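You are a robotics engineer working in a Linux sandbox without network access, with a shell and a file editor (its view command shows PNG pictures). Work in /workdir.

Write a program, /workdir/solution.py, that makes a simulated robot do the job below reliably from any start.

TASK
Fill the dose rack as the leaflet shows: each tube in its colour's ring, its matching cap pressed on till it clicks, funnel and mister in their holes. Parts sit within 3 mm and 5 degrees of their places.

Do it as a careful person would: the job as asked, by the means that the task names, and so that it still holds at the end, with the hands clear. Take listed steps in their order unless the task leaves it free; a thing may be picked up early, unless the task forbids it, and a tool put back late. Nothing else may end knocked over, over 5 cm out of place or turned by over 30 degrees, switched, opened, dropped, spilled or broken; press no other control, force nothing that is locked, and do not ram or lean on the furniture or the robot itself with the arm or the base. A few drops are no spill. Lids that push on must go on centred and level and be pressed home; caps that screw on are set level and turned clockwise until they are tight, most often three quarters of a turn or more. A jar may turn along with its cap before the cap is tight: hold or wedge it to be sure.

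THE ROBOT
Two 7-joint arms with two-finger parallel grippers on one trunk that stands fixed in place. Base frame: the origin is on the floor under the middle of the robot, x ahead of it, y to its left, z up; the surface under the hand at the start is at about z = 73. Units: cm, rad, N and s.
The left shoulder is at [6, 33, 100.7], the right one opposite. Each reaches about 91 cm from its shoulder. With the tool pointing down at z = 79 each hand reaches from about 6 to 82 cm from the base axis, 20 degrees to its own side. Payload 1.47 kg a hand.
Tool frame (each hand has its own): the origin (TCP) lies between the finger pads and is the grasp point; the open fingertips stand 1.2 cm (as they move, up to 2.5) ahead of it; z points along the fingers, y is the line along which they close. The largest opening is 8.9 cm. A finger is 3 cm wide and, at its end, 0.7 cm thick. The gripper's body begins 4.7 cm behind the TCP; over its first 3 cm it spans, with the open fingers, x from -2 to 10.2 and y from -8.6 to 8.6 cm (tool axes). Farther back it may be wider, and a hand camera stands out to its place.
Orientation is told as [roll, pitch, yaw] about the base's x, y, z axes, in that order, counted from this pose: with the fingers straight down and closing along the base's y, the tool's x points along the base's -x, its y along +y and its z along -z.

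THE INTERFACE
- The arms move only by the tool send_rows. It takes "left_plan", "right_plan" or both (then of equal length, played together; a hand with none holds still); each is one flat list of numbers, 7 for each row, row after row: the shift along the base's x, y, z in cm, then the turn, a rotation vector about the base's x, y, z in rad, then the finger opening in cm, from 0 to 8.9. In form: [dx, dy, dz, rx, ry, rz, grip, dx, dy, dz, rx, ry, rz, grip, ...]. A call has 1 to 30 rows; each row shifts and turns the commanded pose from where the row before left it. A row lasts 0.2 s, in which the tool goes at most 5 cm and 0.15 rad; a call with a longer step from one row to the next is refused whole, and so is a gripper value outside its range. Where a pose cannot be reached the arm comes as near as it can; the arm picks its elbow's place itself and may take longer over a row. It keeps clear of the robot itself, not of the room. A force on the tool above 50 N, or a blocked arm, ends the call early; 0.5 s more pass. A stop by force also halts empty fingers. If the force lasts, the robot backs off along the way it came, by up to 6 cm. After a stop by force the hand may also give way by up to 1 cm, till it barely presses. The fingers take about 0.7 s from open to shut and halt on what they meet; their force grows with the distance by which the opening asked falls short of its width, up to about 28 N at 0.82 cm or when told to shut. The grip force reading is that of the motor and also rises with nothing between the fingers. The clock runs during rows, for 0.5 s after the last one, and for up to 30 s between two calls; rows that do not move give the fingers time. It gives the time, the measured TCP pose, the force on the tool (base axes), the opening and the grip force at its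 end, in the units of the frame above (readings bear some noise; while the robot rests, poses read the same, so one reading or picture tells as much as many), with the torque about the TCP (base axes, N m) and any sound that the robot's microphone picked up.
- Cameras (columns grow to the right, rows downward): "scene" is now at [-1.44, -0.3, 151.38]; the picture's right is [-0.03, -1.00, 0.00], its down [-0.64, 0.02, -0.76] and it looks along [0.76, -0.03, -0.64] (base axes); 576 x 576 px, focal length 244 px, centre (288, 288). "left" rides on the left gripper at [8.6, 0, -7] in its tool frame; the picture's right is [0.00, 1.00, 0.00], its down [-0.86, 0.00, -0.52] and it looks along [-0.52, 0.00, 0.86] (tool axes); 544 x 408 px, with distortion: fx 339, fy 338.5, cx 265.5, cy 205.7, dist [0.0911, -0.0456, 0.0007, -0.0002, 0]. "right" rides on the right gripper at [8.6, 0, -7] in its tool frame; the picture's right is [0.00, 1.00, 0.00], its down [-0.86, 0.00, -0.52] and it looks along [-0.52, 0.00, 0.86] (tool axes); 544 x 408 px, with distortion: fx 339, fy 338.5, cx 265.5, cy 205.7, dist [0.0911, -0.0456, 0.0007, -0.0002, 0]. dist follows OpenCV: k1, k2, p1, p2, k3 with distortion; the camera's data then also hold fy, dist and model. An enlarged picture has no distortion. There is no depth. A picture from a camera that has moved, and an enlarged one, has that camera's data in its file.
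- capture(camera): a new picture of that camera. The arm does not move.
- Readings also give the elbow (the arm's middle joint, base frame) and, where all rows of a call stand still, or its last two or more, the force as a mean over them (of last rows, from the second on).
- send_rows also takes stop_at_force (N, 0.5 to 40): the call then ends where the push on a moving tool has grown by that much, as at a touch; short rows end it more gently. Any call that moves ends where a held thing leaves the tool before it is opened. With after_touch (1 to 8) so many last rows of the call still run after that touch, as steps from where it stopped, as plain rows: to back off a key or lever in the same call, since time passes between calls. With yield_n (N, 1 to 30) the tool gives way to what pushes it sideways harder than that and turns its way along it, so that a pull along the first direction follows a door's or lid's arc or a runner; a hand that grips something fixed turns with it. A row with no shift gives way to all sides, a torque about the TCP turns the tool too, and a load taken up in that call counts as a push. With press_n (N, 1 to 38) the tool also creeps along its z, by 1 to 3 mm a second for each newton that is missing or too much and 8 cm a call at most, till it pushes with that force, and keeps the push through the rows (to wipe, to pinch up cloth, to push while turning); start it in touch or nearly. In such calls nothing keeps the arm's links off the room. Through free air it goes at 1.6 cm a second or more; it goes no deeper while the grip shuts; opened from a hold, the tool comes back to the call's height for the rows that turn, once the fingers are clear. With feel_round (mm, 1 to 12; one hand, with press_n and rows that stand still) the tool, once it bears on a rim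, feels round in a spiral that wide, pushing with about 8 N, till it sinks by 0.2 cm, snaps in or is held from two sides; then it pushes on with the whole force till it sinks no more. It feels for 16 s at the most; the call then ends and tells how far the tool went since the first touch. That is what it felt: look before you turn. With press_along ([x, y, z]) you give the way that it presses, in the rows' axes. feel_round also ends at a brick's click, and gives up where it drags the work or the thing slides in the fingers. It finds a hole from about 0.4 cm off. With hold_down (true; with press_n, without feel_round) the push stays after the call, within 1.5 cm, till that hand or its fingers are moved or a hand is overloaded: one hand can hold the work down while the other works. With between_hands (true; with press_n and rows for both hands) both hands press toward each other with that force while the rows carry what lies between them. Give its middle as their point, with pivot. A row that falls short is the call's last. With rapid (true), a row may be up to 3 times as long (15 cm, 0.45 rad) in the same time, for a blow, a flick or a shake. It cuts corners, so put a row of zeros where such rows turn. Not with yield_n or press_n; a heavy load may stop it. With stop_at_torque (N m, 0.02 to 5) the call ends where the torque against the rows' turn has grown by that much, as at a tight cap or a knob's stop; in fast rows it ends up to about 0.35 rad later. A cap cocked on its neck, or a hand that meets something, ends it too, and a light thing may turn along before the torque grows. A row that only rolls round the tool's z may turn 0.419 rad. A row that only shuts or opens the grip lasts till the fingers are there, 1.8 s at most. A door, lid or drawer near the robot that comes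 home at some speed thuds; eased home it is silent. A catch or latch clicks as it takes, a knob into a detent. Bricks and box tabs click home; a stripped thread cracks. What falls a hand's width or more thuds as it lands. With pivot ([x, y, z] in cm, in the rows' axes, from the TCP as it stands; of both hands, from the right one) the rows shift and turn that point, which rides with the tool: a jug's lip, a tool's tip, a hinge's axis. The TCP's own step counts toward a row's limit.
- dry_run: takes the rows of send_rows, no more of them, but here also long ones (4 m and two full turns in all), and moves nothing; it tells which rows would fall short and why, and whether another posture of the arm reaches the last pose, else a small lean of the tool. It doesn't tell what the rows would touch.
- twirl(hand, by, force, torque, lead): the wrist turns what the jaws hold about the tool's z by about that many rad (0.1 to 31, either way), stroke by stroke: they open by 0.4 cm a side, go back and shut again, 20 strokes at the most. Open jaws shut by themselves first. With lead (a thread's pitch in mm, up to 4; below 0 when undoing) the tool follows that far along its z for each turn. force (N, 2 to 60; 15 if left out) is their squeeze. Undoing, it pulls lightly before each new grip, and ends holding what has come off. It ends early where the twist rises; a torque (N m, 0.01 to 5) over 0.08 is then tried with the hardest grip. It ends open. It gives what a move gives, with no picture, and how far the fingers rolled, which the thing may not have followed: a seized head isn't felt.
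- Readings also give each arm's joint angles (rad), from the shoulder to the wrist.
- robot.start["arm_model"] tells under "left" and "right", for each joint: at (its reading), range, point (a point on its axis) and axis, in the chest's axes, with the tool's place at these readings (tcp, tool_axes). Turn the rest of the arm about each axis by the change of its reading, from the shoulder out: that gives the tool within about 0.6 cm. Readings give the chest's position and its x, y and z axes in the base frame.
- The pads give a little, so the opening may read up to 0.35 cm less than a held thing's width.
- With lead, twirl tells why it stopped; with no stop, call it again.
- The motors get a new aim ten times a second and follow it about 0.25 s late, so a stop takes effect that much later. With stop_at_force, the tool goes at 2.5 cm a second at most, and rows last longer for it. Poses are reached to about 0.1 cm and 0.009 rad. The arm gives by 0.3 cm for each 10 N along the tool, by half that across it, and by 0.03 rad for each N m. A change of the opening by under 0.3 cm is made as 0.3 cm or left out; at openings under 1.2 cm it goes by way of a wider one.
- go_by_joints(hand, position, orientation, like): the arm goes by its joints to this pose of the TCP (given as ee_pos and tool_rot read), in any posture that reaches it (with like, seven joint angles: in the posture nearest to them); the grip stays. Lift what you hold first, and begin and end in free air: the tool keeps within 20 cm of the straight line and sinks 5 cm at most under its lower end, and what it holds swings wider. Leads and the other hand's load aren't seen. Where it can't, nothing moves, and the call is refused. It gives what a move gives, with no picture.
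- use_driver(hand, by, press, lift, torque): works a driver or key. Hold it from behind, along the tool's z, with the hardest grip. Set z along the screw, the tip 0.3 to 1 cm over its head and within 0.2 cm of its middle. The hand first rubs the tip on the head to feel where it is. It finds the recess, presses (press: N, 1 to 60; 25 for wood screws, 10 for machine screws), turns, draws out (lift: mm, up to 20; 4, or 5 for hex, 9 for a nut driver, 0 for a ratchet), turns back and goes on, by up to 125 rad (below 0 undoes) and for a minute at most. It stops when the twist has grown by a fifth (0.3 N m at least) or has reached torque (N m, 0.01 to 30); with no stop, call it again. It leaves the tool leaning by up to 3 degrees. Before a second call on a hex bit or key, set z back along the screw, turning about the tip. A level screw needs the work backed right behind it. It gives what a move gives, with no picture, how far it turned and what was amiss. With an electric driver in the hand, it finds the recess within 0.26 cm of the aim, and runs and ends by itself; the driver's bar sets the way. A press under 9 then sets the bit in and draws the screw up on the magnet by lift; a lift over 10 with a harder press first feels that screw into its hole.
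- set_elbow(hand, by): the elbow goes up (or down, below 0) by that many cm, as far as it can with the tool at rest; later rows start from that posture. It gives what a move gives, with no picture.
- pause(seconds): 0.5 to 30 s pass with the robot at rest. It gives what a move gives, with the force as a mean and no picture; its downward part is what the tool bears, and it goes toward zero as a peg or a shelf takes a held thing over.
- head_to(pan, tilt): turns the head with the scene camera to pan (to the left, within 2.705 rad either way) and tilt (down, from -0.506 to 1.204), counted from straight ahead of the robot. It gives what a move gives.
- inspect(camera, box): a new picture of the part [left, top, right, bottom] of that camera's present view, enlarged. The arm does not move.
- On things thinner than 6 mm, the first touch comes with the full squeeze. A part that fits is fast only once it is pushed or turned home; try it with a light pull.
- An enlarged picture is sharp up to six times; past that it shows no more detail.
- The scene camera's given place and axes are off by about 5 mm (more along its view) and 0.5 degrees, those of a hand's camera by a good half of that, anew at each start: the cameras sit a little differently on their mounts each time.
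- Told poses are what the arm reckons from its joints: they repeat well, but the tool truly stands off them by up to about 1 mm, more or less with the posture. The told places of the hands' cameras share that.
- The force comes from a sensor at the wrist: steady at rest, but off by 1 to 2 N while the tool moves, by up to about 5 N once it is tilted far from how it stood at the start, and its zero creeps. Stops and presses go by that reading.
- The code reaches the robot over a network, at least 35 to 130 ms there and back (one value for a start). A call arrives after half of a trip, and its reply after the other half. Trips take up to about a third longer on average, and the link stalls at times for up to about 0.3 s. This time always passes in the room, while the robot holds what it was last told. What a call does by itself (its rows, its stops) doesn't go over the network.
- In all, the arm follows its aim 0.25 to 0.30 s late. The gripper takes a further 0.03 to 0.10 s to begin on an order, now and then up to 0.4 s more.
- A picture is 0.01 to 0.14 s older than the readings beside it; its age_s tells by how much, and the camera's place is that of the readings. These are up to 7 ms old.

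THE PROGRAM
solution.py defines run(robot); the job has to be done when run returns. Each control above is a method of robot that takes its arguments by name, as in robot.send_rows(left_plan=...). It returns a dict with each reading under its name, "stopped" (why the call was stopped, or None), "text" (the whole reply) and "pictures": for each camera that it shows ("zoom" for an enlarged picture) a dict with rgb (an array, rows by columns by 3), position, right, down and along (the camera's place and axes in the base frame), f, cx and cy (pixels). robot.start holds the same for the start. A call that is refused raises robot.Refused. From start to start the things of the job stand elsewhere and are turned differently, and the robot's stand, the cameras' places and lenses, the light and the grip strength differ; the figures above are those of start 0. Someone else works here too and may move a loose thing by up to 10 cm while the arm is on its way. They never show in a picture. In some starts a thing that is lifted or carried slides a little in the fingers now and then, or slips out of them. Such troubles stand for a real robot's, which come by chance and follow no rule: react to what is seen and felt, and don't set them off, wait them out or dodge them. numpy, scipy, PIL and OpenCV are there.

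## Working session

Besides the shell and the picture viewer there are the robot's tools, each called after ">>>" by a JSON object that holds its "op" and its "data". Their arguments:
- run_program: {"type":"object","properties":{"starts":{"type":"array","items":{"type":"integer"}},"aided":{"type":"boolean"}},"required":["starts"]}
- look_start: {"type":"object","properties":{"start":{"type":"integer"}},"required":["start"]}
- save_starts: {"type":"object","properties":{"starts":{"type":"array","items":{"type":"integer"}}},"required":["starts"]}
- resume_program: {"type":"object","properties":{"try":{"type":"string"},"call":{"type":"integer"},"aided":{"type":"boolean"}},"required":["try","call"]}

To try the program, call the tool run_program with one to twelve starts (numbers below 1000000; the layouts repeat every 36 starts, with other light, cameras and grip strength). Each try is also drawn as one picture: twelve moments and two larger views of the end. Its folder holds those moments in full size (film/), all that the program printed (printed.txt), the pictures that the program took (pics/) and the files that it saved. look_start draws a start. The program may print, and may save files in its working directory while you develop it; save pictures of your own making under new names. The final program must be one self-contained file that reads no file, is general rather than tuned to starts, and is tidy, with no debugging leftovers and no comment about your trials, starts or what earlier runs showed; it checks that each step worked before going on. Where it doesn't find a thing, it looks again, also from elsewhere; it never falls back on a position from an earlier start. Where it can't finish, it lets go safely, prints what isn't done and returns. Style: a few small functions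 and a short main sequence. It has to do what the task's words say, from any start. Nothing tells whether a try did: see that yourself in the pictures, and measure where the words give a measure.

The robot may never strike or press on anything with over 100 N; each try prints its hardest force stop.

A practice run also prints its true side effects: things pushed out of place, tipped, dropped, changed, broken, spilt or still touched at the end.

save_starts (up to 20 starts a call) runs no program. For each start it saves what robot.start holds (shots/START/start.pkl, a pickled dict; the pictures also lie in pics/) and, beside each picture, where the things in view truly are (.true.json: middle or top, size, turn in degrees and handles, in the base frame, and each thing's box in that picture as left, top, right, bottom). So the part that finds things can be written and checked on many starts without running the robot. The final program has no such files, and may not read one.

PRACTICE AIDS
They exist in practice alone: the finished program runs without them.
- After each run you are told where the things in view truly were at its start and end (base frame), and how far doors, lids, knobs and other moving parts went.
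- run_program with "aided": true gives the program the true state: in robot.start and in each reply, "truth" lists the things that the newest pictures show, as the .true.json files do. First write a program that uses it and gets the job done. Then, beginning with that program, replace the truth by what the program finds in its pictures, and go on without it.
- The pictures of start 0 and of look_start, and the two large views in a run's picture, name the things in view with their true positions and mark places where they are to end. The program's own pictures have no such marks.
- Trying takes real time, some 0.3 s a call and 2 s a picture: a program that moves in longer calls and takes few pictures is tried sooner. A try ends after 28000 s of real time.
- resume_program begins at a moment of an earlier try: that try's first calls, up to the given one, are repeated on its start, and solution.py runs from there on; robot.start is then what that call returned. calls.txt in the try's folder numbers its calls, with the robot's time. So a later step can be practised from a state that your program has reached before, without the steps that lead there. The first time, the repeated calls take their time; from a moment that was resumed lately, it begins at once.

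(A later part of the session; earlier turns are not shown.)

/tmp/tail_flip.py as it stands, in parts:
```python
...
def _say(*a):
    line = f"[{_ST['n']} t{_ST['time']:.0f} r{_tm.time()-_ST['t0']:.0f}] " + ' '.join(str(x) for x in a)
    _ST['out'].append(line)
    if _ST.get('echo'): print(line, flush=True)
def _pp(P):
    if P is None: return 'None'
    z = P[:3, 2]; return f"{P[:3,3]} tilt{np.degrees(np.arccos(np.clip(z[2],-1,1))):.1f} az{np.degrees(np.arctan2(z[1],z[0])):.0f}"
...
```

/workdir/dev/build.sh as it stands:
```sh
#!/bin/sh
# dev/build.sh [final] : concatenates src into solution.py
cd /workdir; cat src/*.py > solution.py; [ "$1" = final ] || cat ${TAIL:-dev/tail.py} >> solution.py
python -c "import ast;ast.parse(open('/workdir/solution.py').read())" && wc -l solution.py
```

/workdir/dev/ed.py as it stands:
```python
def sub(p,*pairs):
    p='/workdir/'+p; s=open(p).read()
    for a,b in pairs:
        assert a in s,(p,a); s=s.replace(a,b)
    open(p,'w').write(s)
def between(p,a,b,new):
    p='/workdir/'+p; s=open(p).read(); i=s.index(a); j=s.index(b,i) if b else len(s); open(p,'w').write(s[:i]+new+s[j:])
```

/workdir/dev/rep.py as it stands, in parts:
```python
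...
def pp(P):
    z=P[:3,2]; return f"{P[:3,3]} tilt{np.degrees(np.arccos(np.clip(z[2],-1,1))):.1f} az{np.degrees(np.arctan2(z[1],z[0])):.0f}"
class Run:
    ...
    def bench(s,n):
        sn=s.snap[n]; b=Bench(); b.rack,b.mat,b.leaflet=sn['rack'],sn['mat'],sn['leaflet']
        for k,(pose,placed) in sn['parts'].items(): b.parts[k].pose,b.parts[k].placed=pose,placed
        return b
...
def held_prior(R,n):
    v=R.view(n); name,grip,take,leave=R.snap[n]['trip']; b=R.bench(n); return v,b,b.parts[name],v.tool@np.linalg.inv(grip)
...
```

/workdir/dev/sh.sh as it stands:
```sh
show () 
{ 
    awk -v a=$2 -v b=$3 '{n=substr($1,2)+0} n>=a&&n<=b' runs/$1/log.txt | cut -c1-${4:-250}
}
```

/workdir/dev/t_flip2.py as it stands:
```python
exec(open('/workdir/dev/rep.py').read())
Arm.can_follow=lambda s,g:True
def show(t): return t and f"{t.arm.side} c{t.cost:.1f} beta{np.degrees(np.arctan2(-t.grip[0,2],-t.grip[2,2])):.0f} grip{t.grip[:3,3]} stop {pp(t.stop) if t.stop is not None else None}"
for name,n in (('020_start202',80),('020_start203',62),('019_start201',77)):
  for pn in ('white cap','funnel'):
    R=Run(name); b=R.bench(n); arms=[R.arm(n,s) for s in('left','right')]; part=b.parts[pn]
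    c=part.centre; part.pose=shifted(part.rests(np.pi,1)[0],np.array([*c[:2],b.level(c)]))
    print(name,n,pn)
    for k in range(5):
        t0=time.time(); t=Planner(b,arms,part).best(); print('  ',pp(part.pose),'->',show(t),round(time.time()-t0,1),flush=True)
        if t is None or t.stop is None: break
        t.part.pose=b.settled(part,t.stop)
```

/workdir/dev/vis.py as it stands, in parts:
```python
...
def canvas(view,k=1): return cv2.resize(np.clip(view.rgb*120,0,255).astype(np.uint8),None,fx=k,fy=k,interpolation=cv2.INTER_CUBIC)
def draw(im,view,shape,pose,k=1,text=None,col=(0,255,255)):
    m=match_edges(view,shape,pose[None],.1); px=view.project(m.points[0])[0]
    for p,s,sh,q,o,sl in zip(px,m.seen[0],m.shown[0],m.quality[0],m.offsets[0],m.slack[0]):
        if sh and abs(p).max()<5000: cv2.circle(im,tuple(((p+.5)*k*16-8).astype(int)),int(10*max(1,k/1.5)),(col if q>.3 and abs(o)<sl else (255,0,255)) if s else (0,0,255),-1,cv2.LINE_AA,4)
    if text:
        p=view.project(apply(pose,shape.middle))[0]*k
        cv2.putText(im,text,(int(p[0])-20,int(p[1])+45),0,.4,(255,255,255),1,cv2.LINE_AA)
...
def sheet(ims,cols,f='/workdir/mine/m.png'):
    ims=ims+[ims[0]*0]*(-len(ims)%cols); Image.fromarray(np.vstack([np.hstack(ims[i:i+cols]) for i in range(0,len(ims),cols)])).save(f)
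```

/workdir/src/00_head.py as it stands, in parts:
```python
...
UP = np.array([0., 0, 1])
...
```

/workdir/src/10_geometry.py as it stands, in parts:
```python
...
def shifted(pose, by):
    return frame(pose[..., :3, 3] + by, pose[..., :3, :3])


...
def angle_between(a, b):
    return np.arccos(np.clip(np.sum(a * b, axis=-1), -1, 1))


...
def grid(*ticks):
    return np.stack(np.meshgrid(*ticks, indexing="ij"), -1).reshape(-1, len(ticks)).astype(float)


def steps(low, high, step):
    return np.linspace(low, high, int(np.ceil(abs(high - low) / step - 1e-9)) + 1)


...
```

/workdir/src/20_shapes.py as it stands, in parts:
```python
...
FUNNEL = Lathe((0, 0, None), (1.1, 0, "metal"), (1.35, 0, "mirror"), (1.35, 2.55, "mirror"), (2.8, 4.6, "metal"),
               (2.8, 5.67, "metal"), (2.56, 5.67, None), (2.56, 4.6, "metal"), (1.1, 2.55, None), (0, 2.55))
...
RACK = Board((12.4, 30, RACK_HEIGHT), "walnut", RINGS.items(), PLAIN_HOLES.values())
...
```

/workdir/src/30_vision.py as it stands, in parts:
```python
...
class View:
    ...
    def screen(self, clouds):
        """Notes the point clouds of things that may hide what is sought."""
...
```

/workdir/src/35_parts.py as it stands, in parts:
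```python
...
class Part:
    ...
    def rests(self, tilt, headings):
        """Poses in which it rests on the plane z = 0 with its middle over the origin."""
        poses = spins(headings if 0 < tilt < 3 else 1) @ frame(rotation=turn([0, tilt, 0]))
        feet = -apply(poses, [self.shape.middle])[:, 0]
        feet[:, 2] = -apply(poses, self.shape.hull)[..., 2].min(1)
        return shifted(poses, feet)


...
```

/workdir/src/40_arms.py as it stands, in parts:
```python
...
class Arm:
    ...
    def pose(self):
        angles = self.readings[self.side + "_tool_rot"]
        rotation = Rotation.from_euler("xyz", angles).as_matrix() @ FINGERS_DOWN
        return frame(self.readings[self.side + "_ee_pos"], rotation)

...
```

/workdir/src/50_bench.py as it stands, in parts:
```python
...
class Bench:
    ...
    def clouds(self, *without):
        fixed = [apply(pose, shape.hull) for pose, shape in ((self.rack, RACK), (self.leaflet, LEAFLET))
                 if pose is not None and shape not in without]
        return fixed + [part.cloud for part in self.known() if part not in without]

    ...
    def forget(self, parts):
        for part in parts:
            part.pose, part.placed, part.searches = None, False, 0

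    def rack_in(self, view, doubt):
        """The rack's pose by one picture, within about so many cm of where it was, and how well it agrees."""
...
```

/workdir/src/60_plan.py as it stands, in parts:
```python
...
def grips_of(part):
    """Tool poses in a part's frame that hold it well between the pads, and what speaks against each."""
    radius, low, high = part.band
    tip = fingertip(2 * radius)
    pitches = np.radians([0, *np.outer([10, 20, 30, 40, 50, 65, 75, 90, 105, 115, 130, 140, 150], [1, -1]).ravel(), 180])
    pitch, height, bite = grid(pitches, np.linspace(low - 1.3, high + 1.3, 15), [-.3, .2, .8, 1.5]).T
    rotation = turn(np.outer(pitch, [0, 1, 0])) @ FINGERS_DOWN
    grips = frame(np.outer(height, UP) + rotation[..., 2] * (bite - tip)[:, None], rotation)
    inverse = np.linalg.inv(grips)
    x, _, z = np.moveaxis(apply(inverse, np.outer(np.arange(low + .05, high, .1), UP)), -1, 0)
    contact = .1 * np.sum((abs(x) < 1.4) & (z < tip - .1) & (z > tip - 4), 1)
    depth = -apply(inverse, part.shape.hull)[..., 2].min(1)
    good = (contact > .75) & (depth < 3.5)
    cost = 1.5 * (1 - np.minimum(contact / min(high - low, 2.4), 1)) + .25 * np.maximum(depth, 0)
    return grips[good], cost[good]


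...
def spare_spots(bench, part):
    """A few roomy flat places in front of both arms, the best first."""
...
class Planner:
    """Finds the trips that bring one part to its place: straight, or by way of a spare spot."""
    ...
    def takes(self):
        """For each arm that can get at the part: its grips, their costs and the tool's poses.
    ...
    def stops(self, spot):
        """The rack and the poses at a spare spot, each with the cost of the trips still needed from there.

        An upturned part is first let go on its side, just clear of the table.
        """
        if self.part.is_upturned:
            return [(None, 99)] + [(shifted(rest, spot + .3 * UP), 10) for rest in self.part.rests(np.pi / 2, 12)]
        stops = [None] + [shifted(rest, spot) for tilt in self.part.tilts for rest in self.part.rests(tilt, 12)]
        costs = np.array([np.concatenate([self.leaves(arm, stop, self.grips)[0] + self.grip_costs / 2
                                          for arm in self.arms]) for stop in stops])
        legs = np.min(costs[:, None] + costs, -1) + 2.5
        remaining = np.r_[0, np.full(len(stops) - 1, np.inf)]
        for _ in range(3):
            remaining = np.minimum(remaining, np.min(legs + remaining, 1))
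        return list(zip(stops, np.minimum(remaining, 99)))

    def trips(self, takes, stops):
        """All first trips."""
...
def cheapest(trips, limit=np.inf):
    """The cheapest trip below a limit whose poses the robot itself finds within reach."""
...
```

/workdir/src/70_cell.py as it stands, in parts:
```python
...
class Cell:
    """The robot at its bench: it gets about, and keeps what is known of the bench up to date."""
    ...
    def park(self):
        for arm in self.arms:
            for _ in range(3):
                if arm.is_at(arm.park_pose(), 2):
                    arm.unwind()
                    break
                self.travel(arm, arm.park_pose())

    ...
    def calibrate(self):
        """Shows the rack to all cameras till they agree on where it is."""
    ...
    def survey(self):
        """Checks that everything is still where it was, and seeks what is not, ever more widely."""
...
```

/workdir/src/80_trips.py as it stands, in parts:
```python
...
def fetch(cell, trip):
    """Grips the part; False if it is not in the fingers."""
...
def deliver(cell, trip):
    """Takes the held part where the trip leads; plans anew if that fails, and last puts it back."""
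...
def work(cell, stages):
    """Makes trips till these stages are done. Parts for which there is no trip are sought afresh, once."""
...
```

```bash
cd /workdir && cat > /tmp/e5.py <<'E'
exec(open('/workdir/dev/ed.py').read())
sub('src/60_plan.py',
('''            return [(None, 99)] + [(shifted(rest, spot + .3 * UP), 10) for rest in self.part.rests(np.pi / 2, 12)]
''','''            return [(None, 99)] + [(shifted(rest, spot + height * UP), 10 * height)
                                   for rest in self.part.rests(np.pi / 2, 12) for height in (.3, .6, .9)]
'''))
E
python /tmp/e5.py; sed -i "s/for pn in ('white cap','funnel')/for pn in ('white cap',)/" dev/t_flip2.py; timeout 560 python dev/t_flip2.py
```

```text
020_start202 80 white cap
   [32.01 -5.99 75.03] tilt180.0 az0 -> left c11.9 beta-130 grip[-0.7  -0.   -0.89] stop [32.   -7.01 75.52] tilt90.0 az90 0.9
   [32.   -7.01 74.92] tilt90.0 az90 -> right c7.8 beta50 grip[1.24 0.   3.23] stop [32. -6. 73.] tilt0.0 az0 7.0
   [32. -6. 73.] tilt0.0 az0 -> left c1.5 beta-0 grip[0.   0.   3.57] stop None 0.9
020_start203 62 white cap
   [ 45.21 -25.28  76.03] tilt180.0 az0 -> left c11.1 beta-130 grip[-0.7  -0.   -0.89] stop [35.   -1.01 75.52] tilt90.0 az90 0.9
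   [35.   -1.01 74.92] tilt90.0 az90 -> right c7.6 beta50 grip[1.24 0.   3.23] stop [35.  0. 73.] tilt0.0 az0 8.2
   [35.  0. 73.] tilt0.0 az0 -> right c1.7 beta-10 grip[-0.38  0.    3.54] stop None 1.1
019_start201 77 white cap
   [ 48.19 -36.67  76.03] tilt180.0 az0 -> right c11.1 beta140 grip[ 0.59 -0.   -1.  ] stop [32.51 29.12 75.52] tilt90.0 az120 0.8
   [32.51 29.12 74.92] tilt90.0 az120 -> right c10.1 beta-90 grip[-2.21  0.    0.81] stop [31.49 30.88 74.92] tilt90.0 az-60 6.0
   [31.49 30.88 74.92] tilt90.0 az-60 -> right c7.0 beta-40 grip[-1.04  0.    3.15] stop [32. 30. 73.] tilt0.0 az0 6.3
   [32. 30. 73.] tilt0.0 az0 -> right c1.4 beta-0 grip[0.   0.   3.57] stop None 0.7
```

```bash
cd /workdir && cat > /tmp/e6.py <<'E'
exec(open('/workdir/dev/ed.py').read())
sub('src/60_plan.py',
('''    pitch, height, bite = grid(pitches, np.linspace(low - 1.3, high + 1.3, 15), [-.3, .2, .8, 1.5]).T
''','''    heights = steps(low - 1.3, high + 1.3, .28 if part.is_upturned else .8)
    pitch, height, bite = grid(pitches, heights, [-.3, .2, .8, 1.5]).T
'''))
E
python /tmp/e6.py; sed -i "s/for pn in ('white cap',)/for pn in ('white cap','funnel')/" dev/t_flip2.py; timeout 560 python dev/t_flip2.py
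cat dev/tail.py > /tmp/tail_flip.py && cat >> /tmp/tail_flip.py <<'E'
def _run(robot):
    cell = Cell(robot); bench = cell.bench
    cell.calibrate()
    work(cell, [["white tube"]])
    for name in ("white cap", "funnel"):
      part = bench.parts[name]
      for _ in range(5):
        cell.survey()
        if part.pose is None: break
        now = angle_between(part.pose[:3, 2], UP)
        if now > 2.8: break
        part.__dict__['force'] = now > .5
        pl = Planner(bench, cell.arms, part); trip = None
        for tilt in ((part.tilts[1], 0) if now < .5 else (np.pi, part.tilts[1])):
            for spot in spare_spots(bench, part):
                trip = trip or cheapest(pl.trips(pl.takes(), [(shifted(rest, spot + h * UP), 10 * h) for rest in part.rests(tilt, 12) for h in (0, .4, .8)]))
        _say('FLIP', now, trip and (trip.cost, _pp(trip.stop)))
        if trip: fetch(cell, trip) and deliver(cell, trip)
        part.__dict__['force'] = False
      bench.forget([part]); part.trips = 0
      _say('FLIPPED')
      work(cell, [["white tube"], [name]])
    cell.park(); print([p.name for p in bench.parts.values() if p.placed])
Part.is_upturned = property(lambda s: s.__dict__.get('force') or s.pose[2, 2] < -.8)
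E
TAIL=/tmp/tail_flip.py dev/build.sh
```

```text
020_start202 80 white cap
   [32.01 -5.99 75.03] tilt180.0 az0 -> left c11.9 beta-130 grip[-0.7  -0.   -0.89] stop [32.   -7.01 75.52] tilt90.0 az90 0.9
   [32.   -7.01 74.92] tilt90.0 az90 -> left c12.0 beta-40 grip[-1.75  0.    2.28] stop None 2.7
020_start202 80 funnel
   [ 68.22 -30.59  79.67] tilt180.0 az0 -> right c5.0 beta-140 grip[-1.46  0.    0.48] stop [47.54 -1.58 77.09] tilt90.0 az-30 2.7
   [47.66 -1.65 75.27] tilt72.5 az-30 -> right c3.2 beta-30 grip[-1.24  0.    6.18] stop None 0.2
020_start203 62 white cap
   [ 45.21 -25.28  76.03] tilt180.0 az0 -> left c11.1 beta-130 grip[-0.7  -0.   -0.89] stop [35.   -1.01 75.52] tilt90.0 az90 0.9
   [35.   -1.01 74.92] tilt90.0 az90 -> right c11.9 beta-40 grip[-1.75  0.    2.28] stop None 3.1
020_start203 62 funnel
   [ 63.94 -37.65  79.67] tilt180.0 az0 -> right c5.2 beta-130 grip[-1.29  0.    0.33] stop [35.    2.83 76.09] tilt90.0 az-90 2.7
   [35.    2.7  74.27] tilt72.5 az-90 -> left c3.1 beta-30 grip[-0.34  0.    6.82] stop None 0.3
019_start201 77 white cap
   [ 48.19 -36.67  76.03] tilt180.0 az0 -> right c11.1 beta140 grip[ 0.59 -0.   -1.  ] stop [32.51 29.12 75.52] tilt90.0 az120 0.7
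   [32.51 29.12 74.92] tilt90.0 az120 -> right c13.4 beta-90 grip[-2.21  0.    0.97] stop [31.49 30.88 74.92] tilt90.0 az-60 2.2
   [31.49 30.88 74.92] tilt90.0 az-60 -> right c10.3 beta-40 grip[-1.75  0.    2.28] stop None 2.4
019_start201 77 funnel
   [ 70.69 -52.6   79.67] tilt180.0 az0 -> right c5.0 beta130 grip[1.29 0.   0.33] stop [33.42 27.54 76.09] tilt90.0 az120 2.5
   [33.35 27.66 74.27] tilt72.5 az120 -> right c5.0 beta-75 grip[-1.91  0.    5.28] stop [30.65 32.34 74.27] tilt72.5 az-60 2.0
   [30.65 32.34 74.27] tilt72.5 az-60 -> right c1.6 beta-30 grip[-1.24  0.    6.18] stop None 0.3
1748 solution.py
```

```bash
cd /workdir && cat > /tmp/e7.py <<'E'
exec(open('/workdir/dev/ed.py').read())
sub('src/60_plan.py',
('''    heights = steps(low - 1.3, high + 1.3, .28 if part.is_upturned else .8)
''','''    fallen_cap = part.is_cap and part.pose[2, 2] < .8
    heights = steps(low - 1.3, high + 1.3, .28 if fallen_cap else .8)
'''))
E
python /tmp/e7.py; timeout 560 python dev/t_flip2.py | grep -A1 funnel | cut -c1-150; TAIL=/tmp/tail_flip.py dev/build.sh
```

```text
020_start202 80 funnel
   [ 68.22 -30.59  79.67] tilt180.0 az0 -> right c5.1 beta-140 grip[-1.08  0.    0.36] stop [47.54 -1.58 77.09] tilt90.0 az-30 1.2
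--
020_start203 62 funnel
   [ 63.94 -37.65  79.67] tilt180.0 az0 -> right c5.3 beta-130 grip[-1.29  0.    0.56] stop [35.    2.83 76.09] tilt90.0 az-90 1.1
--
019_start201 77 funnel
   [ 70.69 -52.6   79.67] tilt180.0 az0 -> right c5.0 beta130 grip[1.29 0.   0.56] stop [33.42 27.54 76.09] tilt90.0 az120 0.9
1749 solution.py
```

>>> {"op": "run_program", "data": {"starts": [204,203]}}

```text
start 204: the program ran to its end; ended at 832 s after 354 calls; force stops 0; side effects: none; picture: runs/021_start204/film.png
truly, at the start (base frame, cm): walnut dose rack middle [47.0, -23.4, 75.3], turned -3.0 degrees; red dose tube middle [66.9, -39.8, 78.2], turned -99.0 degrees; yellow dose tube middle [67.5, -2.0, 78.2], turned 179.0 degrees; blue dose tube middle [72.5, -41.5, 78.2], turned -90.0 degrees; pink dose tube middle [72.6, -10.1, 78.2], turned -58.0 degrees; green dose tube middle [70.2, 18.3, 78.2], turned 5.0 degrees; purple dose tube middle [75.1, -30.7, 78.2], turned 46.0 degrees; orange dose tube middle [68.7, -22.8, 78.2], turned -37.0 degrees; white dose tube middle [81.2, 19.8, 77.2], turned -70.0 degrees; bean funnel middle [59.1, -53.3, 76.8], turned 139.0 degrees; bean mister middle [63.8, 21.4, 77.8], turned -164.0 degrees; red tube cap middle [55.1, 28.9, 75.0], turned 100.0 degrees; yellow tube cap middle [41.7, -36.2, 74.0], turned -118.0 degrees; blue tube cap middle [42.2, 5.9, 74.0], turned 16.0 degrees; pink tube cap middle [43.4, -42.5, 74.1], turned 72.0 degrees; green tube cap middle [51.6, -35.7, 75.0], turned 57.0 degrees
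truly, at the end (base frame, cm): walnut dose rack middle [47.0, -23.8, 75.3], turned -5.0 degrees; red dose tube middle [66.9, -39.8, 78.2], turned -99.0 degrees; yellow dose tube middle [67.5, -2.0, 78.2], turned 179.0 degrees; blue dose tube middle [72.5, -41.5, 78.2], turned -90.0 degrees; pink dose tube middle [72.6, -10.1, 78.2], turned -58.0 degrees; green dose tube middle [70.2, 18.3, 78.2], turned 5.0 degrees; purple dose tube middle [75.1, -30.7, 78.2], turned 46.0 degrees; orange dose tube middle [68.7, -22.8, 78.2], turned -37.0 degrees; white dose tube middle [52.6, -21.4, 79.2], turned -127.0 degrees; bean funnel middle [58.7, -22.0, 78.1], turned 17.0 degrees; bean mister middle [63.8, 21.4, 77.8], turned -164.0 degrees; red tube cap middle [55.1, 28.9, 75.0], turned 100.0 degrees; yellow tube cap middle [41.7, -36.2, 74.0], turned -118.0 degrees; blue tube cap middle [42.2, 5.9, 74.0], turned 16.0 degrees; pink tube cap middle [43.4, -42.5, 74.1], turned 72.0 degrees; green tube cap middle [51.6, -35.7, 75.0], turned 57.0 degrees
['white tube', 'white cap', 'funnel']

start 203: the program ran to its end; ended at 649 s after 297 calls; force stops 0; side effects: none; picture: runs/021_start203/film.png
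truly, at the start (base frame, cm): walnut dose rack middle [56.5, 2.5, 75.7], turned -90.0 degrees; red dose tube middle [66.6, -25.3, 78.2], turned -88.0 degrees; yellow dose tube middle [71.5, 12.1, 78.2], turned -17.0 degrees; blue dose tube middle [65.9, -18.1, 78.2], turned 134.0 degrees; pink dose tube middle [72.4, 25.3, 78.2], turned -153.0 degrees; green dose tube middle [63.3, 48.2, 77.2], turned 67.0 degrees; purple dose tube middle [74.1, -24.1, 78.2], turned -54.0 degrees; orange dose tube middle [71.2, -9.8, 78.2], turned 41.0 degrees; white dose tube middle [66.7, 34.5, 78.2], turned 34.0 degrees; bean funnel middle [64.0, -37.6, 76.8], turned 157.0 degrees; bean mister middle [78.3, 33.4, 76.8], turned 48.0 degrees; red tube cap middle [45.1, 17.0, 75.0], turned -140.0 degrees; yellow tube cap middle [49.2, -19.0, 75.0], turned -90.0 degrees; blue tube cap middle [43.3, 32.4, 74.4], turned -122.0 degrees; pink tube cap middle [48.2, -36.3, 75.0], turned -9.0 degrees; green tube cap middle [56.2, -36.0, 75.0], turned 89.0 degrees
truly, at the end (base frame, cm): walnut dose rack middle [56.5, 2.5, 75.7], turned -90.0 degrees; red dose tube middle [66.6, -25.3, 78.2], turned -88.0 degrees; yellow dose tube middle [71.5, 12.1, 78.2], turned -17.0 degrees; blue dose tube middle [65.9, -18.1, 78.2], turned 134.0 degrees; pink dose tube middle [72.4, 25.3, 78.2], turned -153.0 degrees; green dose tube middle [63.3, 48.2, 77.2], turned 67.0 degrees; purple dose tube middle [74.1, -24.1, 78.2], turned -54.0 degrees; orange dose tube middle [71.2, -9.8, 78.2], turned 41.0 degrees; white dose tube middle [59.6, -3.0, 79.5], turned -48.0 degrees; bean funnel middle [59.4, -9.2, 78.1], turned -61.0 degrees; bean mister middle [78.3, 33.4, 76.8], turned 48.0 degrees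; red tube cap middle [45.1, 17.0, 75.0], turned -140.0 degrees; yellow tube cap middle [49.2, -19.0, 75.0], turned -90.0 degrees; blue tube cap middle [43.3, 32.4, 74.4], turned -122.0 degrees; pink tube cap middle [48.2, -36.3, 75.0], turned -9.0 degrees; green tube cap middle [56.2, -36.0, 75.0], turned 89.0 degrees
['white tube', 'white cap', 'funnel']
```

```bash
cd /workdir && for r in 204 203; do echo == $r; grep -v "rack \|   send\|   dry\|  seat\|UNWIND" runs/021_start$r/log.txt | awk '/FLIP/{f=1} f' | cut -c1-170; done
```

```text
== 204
[60 t138 r170] FLIP 0.0006263746417601096 (np.float64(9.186204750731436), '[31.49 27.88 75.32] tilt90.0 az-60')
[62 t144 r173]   confirm True [ 52.57 -44.83  73.98] tilt0.0 az78 0.98
[65 t152 r181]   fetch True 3.8 [-2.08  0.    2.54] tilt129.9 az-0
[67 t158 r191]   grip True [-2.51 -0.03  2.85] tilt130.1 az0 0.84 | [-2.3  -0.03  3.03] tilt139.4 az-0 0.87 |
[71 t169 r204]   set down [31.56 27.81 74.92] tilt90.0 az-60
[77 t179 r220] FLIP 1.5707963267948963 (np.float64(0.0035548295355787105), '[31.12 27.51 74.92] tilt90.0 az-30')
[80 t192 r227]   confirm True [31.83 27.27 74.95] tilt89.9 az-60 0.93
[83 t199 r233]   fetch True 3.8 [1.83 0.   2.27] tilt90.2 az-180
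[85 t202 r239]   grip True [ 1.78 -0.01  2.41] tilt90.7 az-180 0.69 | [ 1.7  -0.    2.47] tilt93.5 az-180 0.67 |
[89 t212 r252]   set down [31.17 27.58 74.92] tilt90.0 az-30
[98 t220 r271] FLIP 1.5707963267948963 (np.float64(0.0009676944210669449), '[30.98 27.   74.92] tilt90.0 az0')
[100 t232 r276]   confirm True [31.07 27.67 74.92] tilt90.0 az-30 0.97
[103 t239 r283]   fetch True 3.8 [-1.88  0.    2.21] tilt89.9 az-0
[105 t242 r289]   grip True [-1.95  0.02  2.32] tilt90.1 az-0 0.70 | [-2.11  0.02  2.55] tilt92.1 az-0 0.73 |
[109 t253 r304]   set down [30.95 26.98 74.92] tilt90.0 az-0
[117 t259 r321] FLIP 1.5707963267948963 (np.float64(0.000796700981789648), '[30.98 27.   74.92] tilt90.0 az0')
[119 t270 r326]   confirm True [31.02 26.99 74.92] tilt90.0 az-0 0.97
[122 t277 r333]   fetch True 3.8 [-1.95  0.01  2.25] tilt90.1 az-0
[124 t279 r337]   grip True [-2.04  0.04  2.32] tilt90.4 az-0 0.67 | [-2.14  0.04  2.46] tilt91.8 az-0 0.72 |
[128 t290 r351]   set down [30.97 27.02 74.92] tilt90.0 az-0
[136 t296 r370] FLIP 1.5707963267948963 (np.float64(0.0007042765726690547), '[30.98 27.   74.92] tilt90.0 az0')
[138 t307 r376]   confirm True [31.02 26.99 74.92] tilt90.1 az0 0.98
[141 t315 r383]   fetch True 3.8 [-1.84  0.    2.27] tilt90.1 az-0
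[143 t317 r387]   grip True [-1.84  0.03  2.34] tilt90.4 az0 0.68 | [-1.99  0.02  2.56] tilt92.4 az0 0.72 |
[147 t327 r400]   set down [31.   26.98 74.92] tilt90.0 az0
[147 t327 r400] FLIPPED
[160 t353 r426]   find white cap 3 [31.12 27.29 74.92] tilt90.0 az3 0.7
[161 t353 r438] TRIP white cap right c8.9 beta-90 grip[-2.21  0.    1.64] from [31.12 27.29 74.92] tilt90.0 az3 stop [31.49 27.88 74.92] tilt90.0 az-60
[164 t370 r446]   confirm True [31.07 27.25 74.95] tilt90.0 az-0 0.9
[167 t378 r453]   fetch True 3.85 [1.6  0.   2.15] tilt90.2 az-180
[169 t382 r459]   grip True [1.52 0.02 2.26] tilt90.7 az-180 0.63 | [1.47 0.02 2.28] tilt93.2 az-180 0.66 |
[173 t392 r474]   set down [31.48 27.9  74.92] tilt90.0 az-60
[178 t398 r493] TRIP white cap right c6.3 beta50 grip[1.24 0.   3.23] from [31.48 27.9  74.92] tilt90.0 az-60 stop [32. 27. 73.] tilt0.0 az0
[180 t411 r499]   confirm True [30.2  27.32 74.93] tilt90.0 az-60 0.92
[183 t419 r505]   fetch True 3.87 [-1.77  0.01  3.14] tilt130.2 az-0
[186 t427 r517]   grip True [-2.06  0.06  3.42] tilt130.6 az-0 0.94 | [-1.95  0.05  3.62] tilt138.1 az-0 0.97 |
[190 t437 r530]   set down [31.99 27.   73.  ] tilt0.0 az0
[196 t448 r542] TRIP white cap right c2.5 beta-0 grip[0.   0.   2.91] from [31.99 27.   73.  ] tilt0.0 az0 stop None
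[198 t455 r546]   confirm True [31.98 26.98 73.01] tilt0.0 az-163 0.97
[201 t463 r553]   fetch True 3.87 [0.05 0.01 3.  ] tilt179.8 az-92
[203 t467 r561]   grip True [0.02 0.02 3.02] tilt179.8 az-56 0.64 | [-0.07  0.01  3.09] tilt178.7 az-5 0.66 |
[206 t471 r567]   grip True [0.01 0.04 3.04] tilt179.6 az-16 0.76 | [-0.2   0.04  3.2 ] tilt177.6 az-3 0.77 |
[208 t476 r574]   INSERT True gap -0.07 [ 52.56 -20.73  82.67] tilt2.3 az-180
[217 t481 r585] FLIP 0.002329001892140002 (np.float64(1.339614326063094), '[30.65 29.34 74.27] tilt72.5 az-60')
[219 t487 r589]   confirm True [ 59.17 -53.26  73.96] tilt0.1 az-162 0.92
[222 t493 r595]   fetch True 5.59 [-3.1   0.01  6.04] tilt149.9 az-0
[224 t500 r607]   grip True [-3.18  0.    5.97] tilt150.1 az-0 0.92 | [-3.18  0.    5.97] tilt150.1 az-0 0.92 |
[228 t510 r623]   set down [30.63 29.38 74.27] tilt72.5 az-60
[234 t521 r638] FLIP 1.2649999999999997 (np.float64(0.6228952712097207), '[34.34 25.65 74.27] tilt72.5 az150')
[237 t532 r645]   confirm True [30.49 29.08 74.28] tilt72.5 az-64 0.75
[240 t540 r654]   fetch True 2.6 [ 1.56 -0.    2.18] tilt104.8 az180
[242 t546 r666]   grip True [1.03 0.04 2.17] tilt105.7 az-180 0.53 | [ 1.7  -0.15  1.86] tilt127.3 az-180 0.52 |
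[246 t557 r681]   set down [34.28 25.71 74.27] tilt72.5 az150
[252 t565 r693] FLIP 1.2649999999999997 (np.float64(0.48197246197769583), '[34.34 25.65 74.27] tilt72.5 az150')
[255 t578 r701]   confirm True [34.19 25.73 74.24] tilt72.2 az150 0.68
[258 t586 r708]   fetch True 2.65 [-1.7  -0.    2.23] tilt90.1 az0
[260 t588 r712]   grip True [-1.17  0.06  2.43] tilt90.2 az-0 0.89 | [-1.15  0.05  2.43] tilt90.1 az-0 0.88 |
[264 t599 r725]   set down [34.36 25.64 74.27] tilt72.5 az150
[270 t607 r737] FLIP 1.2649999999999997 (np.float64(0.48197246197769517), '[34.34 25.65 74.27] tilt72.5 az150')
[272 t615 r742]   confirm True [34.27 25.65 74.24] tilt72.3 az150 0.69
[275 t622 r748]   fetch True 2.65 [-1.65 -0.    2.37] tilt90.0 az0
[277 t624 r752]   grip True [-1.12  0.    2.52] tilt89.2 az-0 0.88 | [-1.11  0.    2.5 ] tilt88.9 az-0 0.88 |
[281 t634 r767]   set down [34.33 25.76 74.27] tilt72.5 az150
[286 t641 r777] FLIP 1.2649999999999997 (np.float64(0.48197246197769583), '[34.34 25.65 74.27] tilt72.5 az150')
[288 t650 r782]   confirm True [34.36 25.76 74.24] tilt72.4 az150 0.71
[291 t658 r788]   fetch True 2.65 [-1.6   0.    2.23] tilt90.1 az-0
[293 t660 r791]   grip True [-1.14  0.01  2.44] tilt90.0 az-0 0.85 | [-1.14  0.02  2.47] tilt90.3 az-0 0.84 |
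[297 t670 r805]   set down [34.36 25.68 74.27] tilt72.5 az150
[297 t670 r805] FLIPPED
[309 t693 r832]   find funnel 3 [ 84.13 -22.57  74.24] tilt72.6 az-112 0.52
[309 t693 r838]   find funnel 3 [ 84.13 -22.57  74.24] tilt72.6 az-112 0.52
[336 t749 r922]   find funnel 9 [34.35 25.76 74.25] tilt72.6 az150 0.78
[337 t749 r943] TRIP funnel right c3.5 beta-40 grip[-1.59  0.    5.93] from [34.35 25.76 74.25] tilt72.6 az150 stop None
[339 t786 r949]   confirm True [34.34 25.65 74.22] tilt72.6 az150 0.77
[342 t794 r956]   fetch True 5.51 [ 2.49 -0.    5.62] tilt140.0 az180
[344 t800 r968]   grip True [ 2.37 -0.09  5.73] tilt139.8 az179 0.83 | [ 2.37 -0.1   5.73] tilt139.6 az179 0.83 |
[347 t806 r980]   grip True [ 2.33 -0.08  5.74] tilt139.7 az179 0.84 | [ 2.34 -0.08  5.74] tilt139.7 az179 0.84 |
[349 t826 r1036]   INSERT True gap -0.02 [ 58.5  -21.71  75.26] tilt3.1 az-178
== 203
[59 t127 r162] FLIP 0.0005276127954961709 (np.float64(2.792929913056036), '[34.49 -0.88 74.92] tilt90.0 az60')
[62 t138 r170]   confirm True [ 45.31 -25.3   73.99] tilt0.0 az-19 0.98
[65 t146 r177]   fetch True 3.84 [0.15 0.   2.88] tilt140.3 az-180
[67 t152 r186]   grip True [0.09 0.   2.92] tilt139.9 az180 0.89 | [ 0.1  -0.    2.91] tilt139.9 az180 0.89 |
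[71 t162 r198]   set down [34.52 -0.83 74.92] tilt90.0 az60
[77 t172 r211] FLIP 1.5707963267948963 (np.float64(10.0686467419688), '[35.    0.   75.43] tilt180.0 az0')
[79 t178 r215]   confirm True [33.29  0.11 74.92] tilt89.9 az60 0.88
[82 t187 r223]   fetch True 3.88 [ 0.3  -0.    1.31] tilt50.0 az-180
[84 t192 r231]   grip True [0.36 0.05 1.27] tilt49.8 az-180 0.91 | [0.52 0.05 1.25] tilt55.3 az-180 0.89 |
[88 t202 r245]   set down [34.92 -0.03 75.03] tilt180.0 az11
[92 t208 r252] FLIPPED
[103 t224 r271]   find white cap 3 [79.01 11.18 74.92] tilt90.1 az179 0.5
[103 t224 r274]   find white cap 3 [79.01 11.18 74.92] tilt90.1 az179 0.5
[130 t272 r336]   find white cap 9 [34.99  0.06 75.11] tilt180.0 az172 0.83
[131 t272 r350] TRIP white cap left c10.2 beta-130 grip[-0.7  -0.   -0.89] from [34.99  0.06 75.11] tilt180.0 az172 stop [35.   -1.01 75.52] tilt90.0 az90
[133 t298 r357]   confirm True [34.93  0.04 75.01] tilt180.0 az132 0.95
[136 t306 r364]   fetch True 3.88 [-0.35 -0.    1.26] tilt50.1 az-180
[138 t312 r373]   grip True [-0.49  0.03  1.29] tilt50.2 az-180 0.52 | [-0.38  0.01  1.02] tilt40.9 az-180 0.56 |
[142 t322 r386]   set down [34.97 -1.04 74.92] tilt90.0 az90
[148 t330 r410] TRIP white cap right c7.6 beta50 grip[1.24 0.   3.23] from [34.97 -1.04 74.92] tilt90.0 az90 stop [35.  0. 73.] tilt0.0 az0
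[150 t344 r415]   confirm True [34.51 -1.25 74.94] tilt90.0 az91 0.97
[153 t352 r423]   fetch True 3.88 [-1.67 -0.    3.03] tilt130.0 az0
[155 t357 r432]   grip True [-1.76 -0.02  3.25] tilt130.5 az0 0.95 | [-1.64 -0.01  3.44] tilt138.1 az0 0.97 |
[159 t368 r446]   set down [35.04  0.09 73.  ] tilt0.0 az0
[165 t378 r457] TRIP white cap right c3.0 beta-0 grip[0.   0.   2.91] from [35.04  0.09 73.  ] tilt0.0 az0 stop None
[167 t383 r461]   confirm True [35.15 -0.07 73.01] tilt0.0 az85 0.97
[170 t391 r469]   fetch True 3.88 [-0.09 -0.02  2.98] tilt179.6 az91
[172 t394 r474]   grip True [-0.2  -0.03  3.04] tilt179.5 az54 0.81 | [-0.45 -0.03  3.21] tilt177.5 az10 0.83 |
[175 t398 r479]   grip True [-0.17 -0.01  3.01] tilt179.3 az39 0.81 | [-0.36 -0.02  3.14] tilt177.2 az9 0.82 |
[178 t404 r492]   INSERT True gap -0.1 [59.77 -2.68 82.91] tilt0.8 az-177
[187 t410 r506] FLIP 0.002243287708668366 (np.float64(1.3426823081289179), '[35.   -2.7  74.27] tilt72.5 az90')
[189 t416 r509]   confirm True [ 63.99 -37.66  73.95] tilt0.0 az-121 0.9
[193 t424 r518]   fetch False 6.84 [-3.12  0.    6.08] tilt150.0 az0
[205 t444 r543]   find funnel 3 [ 68.29 -35.5   73.88] tilt0.1 az-100 0.76
[206 t444 r549] FLIP 0.0024197981226995262 (np.float64(1.3391847617050086), '[35.   -2.7  74.27] tilt72.5 az90')
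[208 t454 r553]   confirm True [ 68.32 -35.48  73.92] tilt0.0 az-56 0.91
[211 t461 r560]   fetch True 5.56 [-3.09  0.03  6.1 ] tilt149.7 az-0
[213 t468 r575]   grip True [-3.24  0.05  6.09] tilt150.0 az-1 0.93 | [-3.24  0.06  6.09] tilt150.0 az-1 0.93 |
[217 t478 r594]   set down [35.05 -2.72 74.27] tilt72.5 az90
[223 t489 r611] FLIP 1.2649999999999997 (np.float64(0.48197246197769583), '[35.   -2.7  74.27] tilt72.5 az90')
[225 t497 r615]   confirm True [35.09 -2.45 74.28] tilt72.5 az90 0.85
[228 t504 r622]   fetch True 2.64 [ 1.55 -0.01  2.31] tilt89.9 az180
[230 t506 r627]   grip True [0.85 0.02 2.58] tilt91.2 az180 0.61 | [0.82 0.02 2.64] tilt91.8 az180 0.60 |
[234 t517 r644]   set down [35.   -2.74 74.27] tilt72.5 az90
[240 t524 r656] FLIP 1.2649999999999997 (np.float64(0.48197246197769583), '[35.   -2.7  74.27] tilt72.5 az90')
[242 t532 r661]   confirm True [34.98 -2.87 74.29] tilt72.5 az90 0.86
[245 t539 r667]   fetch True 2.64 [ 1.64 -0.    2.22] tilt90.0 az180
[247 t541 r672]   grip True [0.88 0.   2.53] tilt91.0 az180 0.56 | [ 0.83 -0.    2.61] tilt92.0 az180 0.58 |
[251 t551 r686]   set down [35.   -2.69 74.27] tilt72.5 az90
[256 t557 r698] FLIP 1.2649999999999997 (np.float64(0.48197246197769583), '[35.   -2.7  74.27] tilt72.5 az90')
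[258 t565 r702]   confirm True [34.98 -2.81 74.26] tilt72.5 az89 0.85
[261 t572 r709]   fetch True 2.64 [ 1.75 -0.    2.26] tilt89.7 az180
[263 t574 r713]   grip True [0.88 0.   2.56] tilt90.8 az180 0.59 | [ 0.81 -0.    2.65] tilt91.8 az180 0.58 |
[267 t585 r729]   set down [34.96 -2.74 74.27] tilt72.5 az90
[267 t585 r729] FLIPPED
[279 t606 r755]   find funnel 3 [34.94 -2.9  74.26] tilt72.4 az89 0.77
[280 t606 r760] TRIP funnel right c3.1 beta-30 grip[-0.34  0.    6.82] from [34.94 -2.9  74.26] tilt72.4 az89 stop None
[282 t616 r764]   confirm True [34.91 -3.04 74.25] tilt72.6 az89 0.75
[285 t624 r770]   fetch True 5.6 [3.17 0.01 6.05] tilt149.7 az-180
[287 t629 r779]   grip True [ 3.08 -0.04  6.04] tilt149.5 az179 0.86 | [ 3.09 -0.05  6.03] tilt149.4 az179 0.86 |
[290 t635 r788]   grip True [ 3.04 -0.09  6.06] tilt149.5 az179 0.88 | [ 3.04 -0.1   6.06] tilt149.4 az179 0.87 |
[291 t639 r795]   INSERT True gap 0.02 [59.38 -9.05 75.32] tilt0.2 az-110
```

```bash
cd /workdir && . dev/sh.sh; show 021_start204 343 351 230; echo; show 021_start203 189 194 230; cat > dev/t_x.py <<'E'
exec(open('/workdir/dev/rep.py').read())
R=Run('021_start204'); ims=[]
for n in (344,347):
    v,b,p,P=held_prior(R,n); p.pose=P
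    rack,sh=b.rack_in(v,.12); v.screen(b.clouds(RACK)+v.fingers)
    im=canvas(v,1); draw(im,v,RACK,rack); v.screen([]); draw(im,v,FUNNEL,P); ims.append(im); print(pp(rack),sh,pp(b.rack))
sheet(ims,2)
E
python dev/t_x.py
```

```text
[344 t800 r968]   grip True [ 2.37 -0.09  5.73] tilt139.8 az179 0.83 | [ 2.37 -0.1   5.73] tilt139.6 az179 0.83 |
[344 t800 r968]   rack r [ 46.93 -23.31  77.03] tilt2.1 az177 0.94
[344 t800 r968]   seat [ 58.75 -21.22  75.27] tilt2.1 az177 held [ 58.62 -21.    86.98] tilt2.9 az-170
[346 t806 r978]    send r {'stop_at_force': 4}  [59.87, -22.42, 84.0] F [-0.2, 0.5, -0.2] o 5.51 []
[347 t806 r980]   grip True [ 2.33 -0.08  5.74] tilt139.7 az179 0.84 | [ 2.34 -0.08  5.74] tilt139.7 az179 0.84 |
[347 t806 r980]   rack r [ 46.92 -23.34  77.06] tilt2.1 az180 0.79
[347 t806 r980]   seat [ 58.74 -21.25  75.28] tilt2.1 az180 held [ 58.61 -21.15  78.06] tilt2.0 az-179
[348 t808 r983]    send r {'stop_at_force': 4} STOP [59.84, -22.51, 83.27] F [-0.7, 0.6, 0.0] o 5.51 []
[349 t826 r1036]    send r {'press_n': 8, 'feel_round': 4}  [59.73, -22.88, 81.22] F [1.4, 0.8, 6.7] o 5.51 ['the right tool went since the first touch: [-0.19, -0.39, 0.03]']
[349 t826 r1036]   INSERT True gap -0.02 [ 58.5  -21.71  75.26] tilt3.1 az-178

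[189 t416 r509]   confirm True [ 63.99 -37.66  73.95] tilt0.0 az-121 0.9
[191 t422 r514]    send r {'stop_at_force': 5}  [63.86, -37.26, 80.8] F [-0.5, -0.1, 0.1] o 6.84 []
[193 t424 r518]   fetch False 6.84 [-3.12  0.    6.08] tilt150.0 az0
[ 46.93 -23.31  77.03] tilt2.1 az177 0.9388464079914707 [ 46.92 -23.35  77.05] tilt2.0 az178
[ 46.92 -23.34  77.06] tilt2.1 az180 0.790854774384917 [ 46.92 -23.35  77.05] tilt2.0 az178
```

View /workdir/mine/m.png

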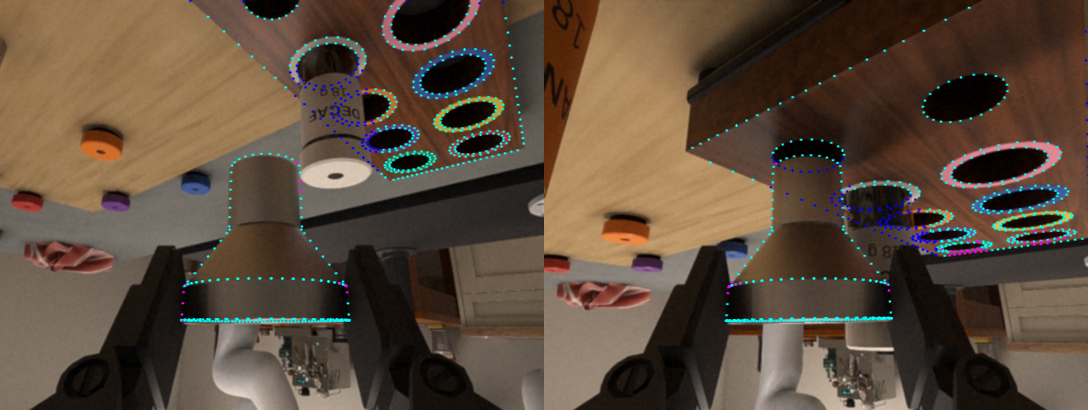

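```bash
cd /workdir && dev/build.sh
```

```text
1725 solution.py
```

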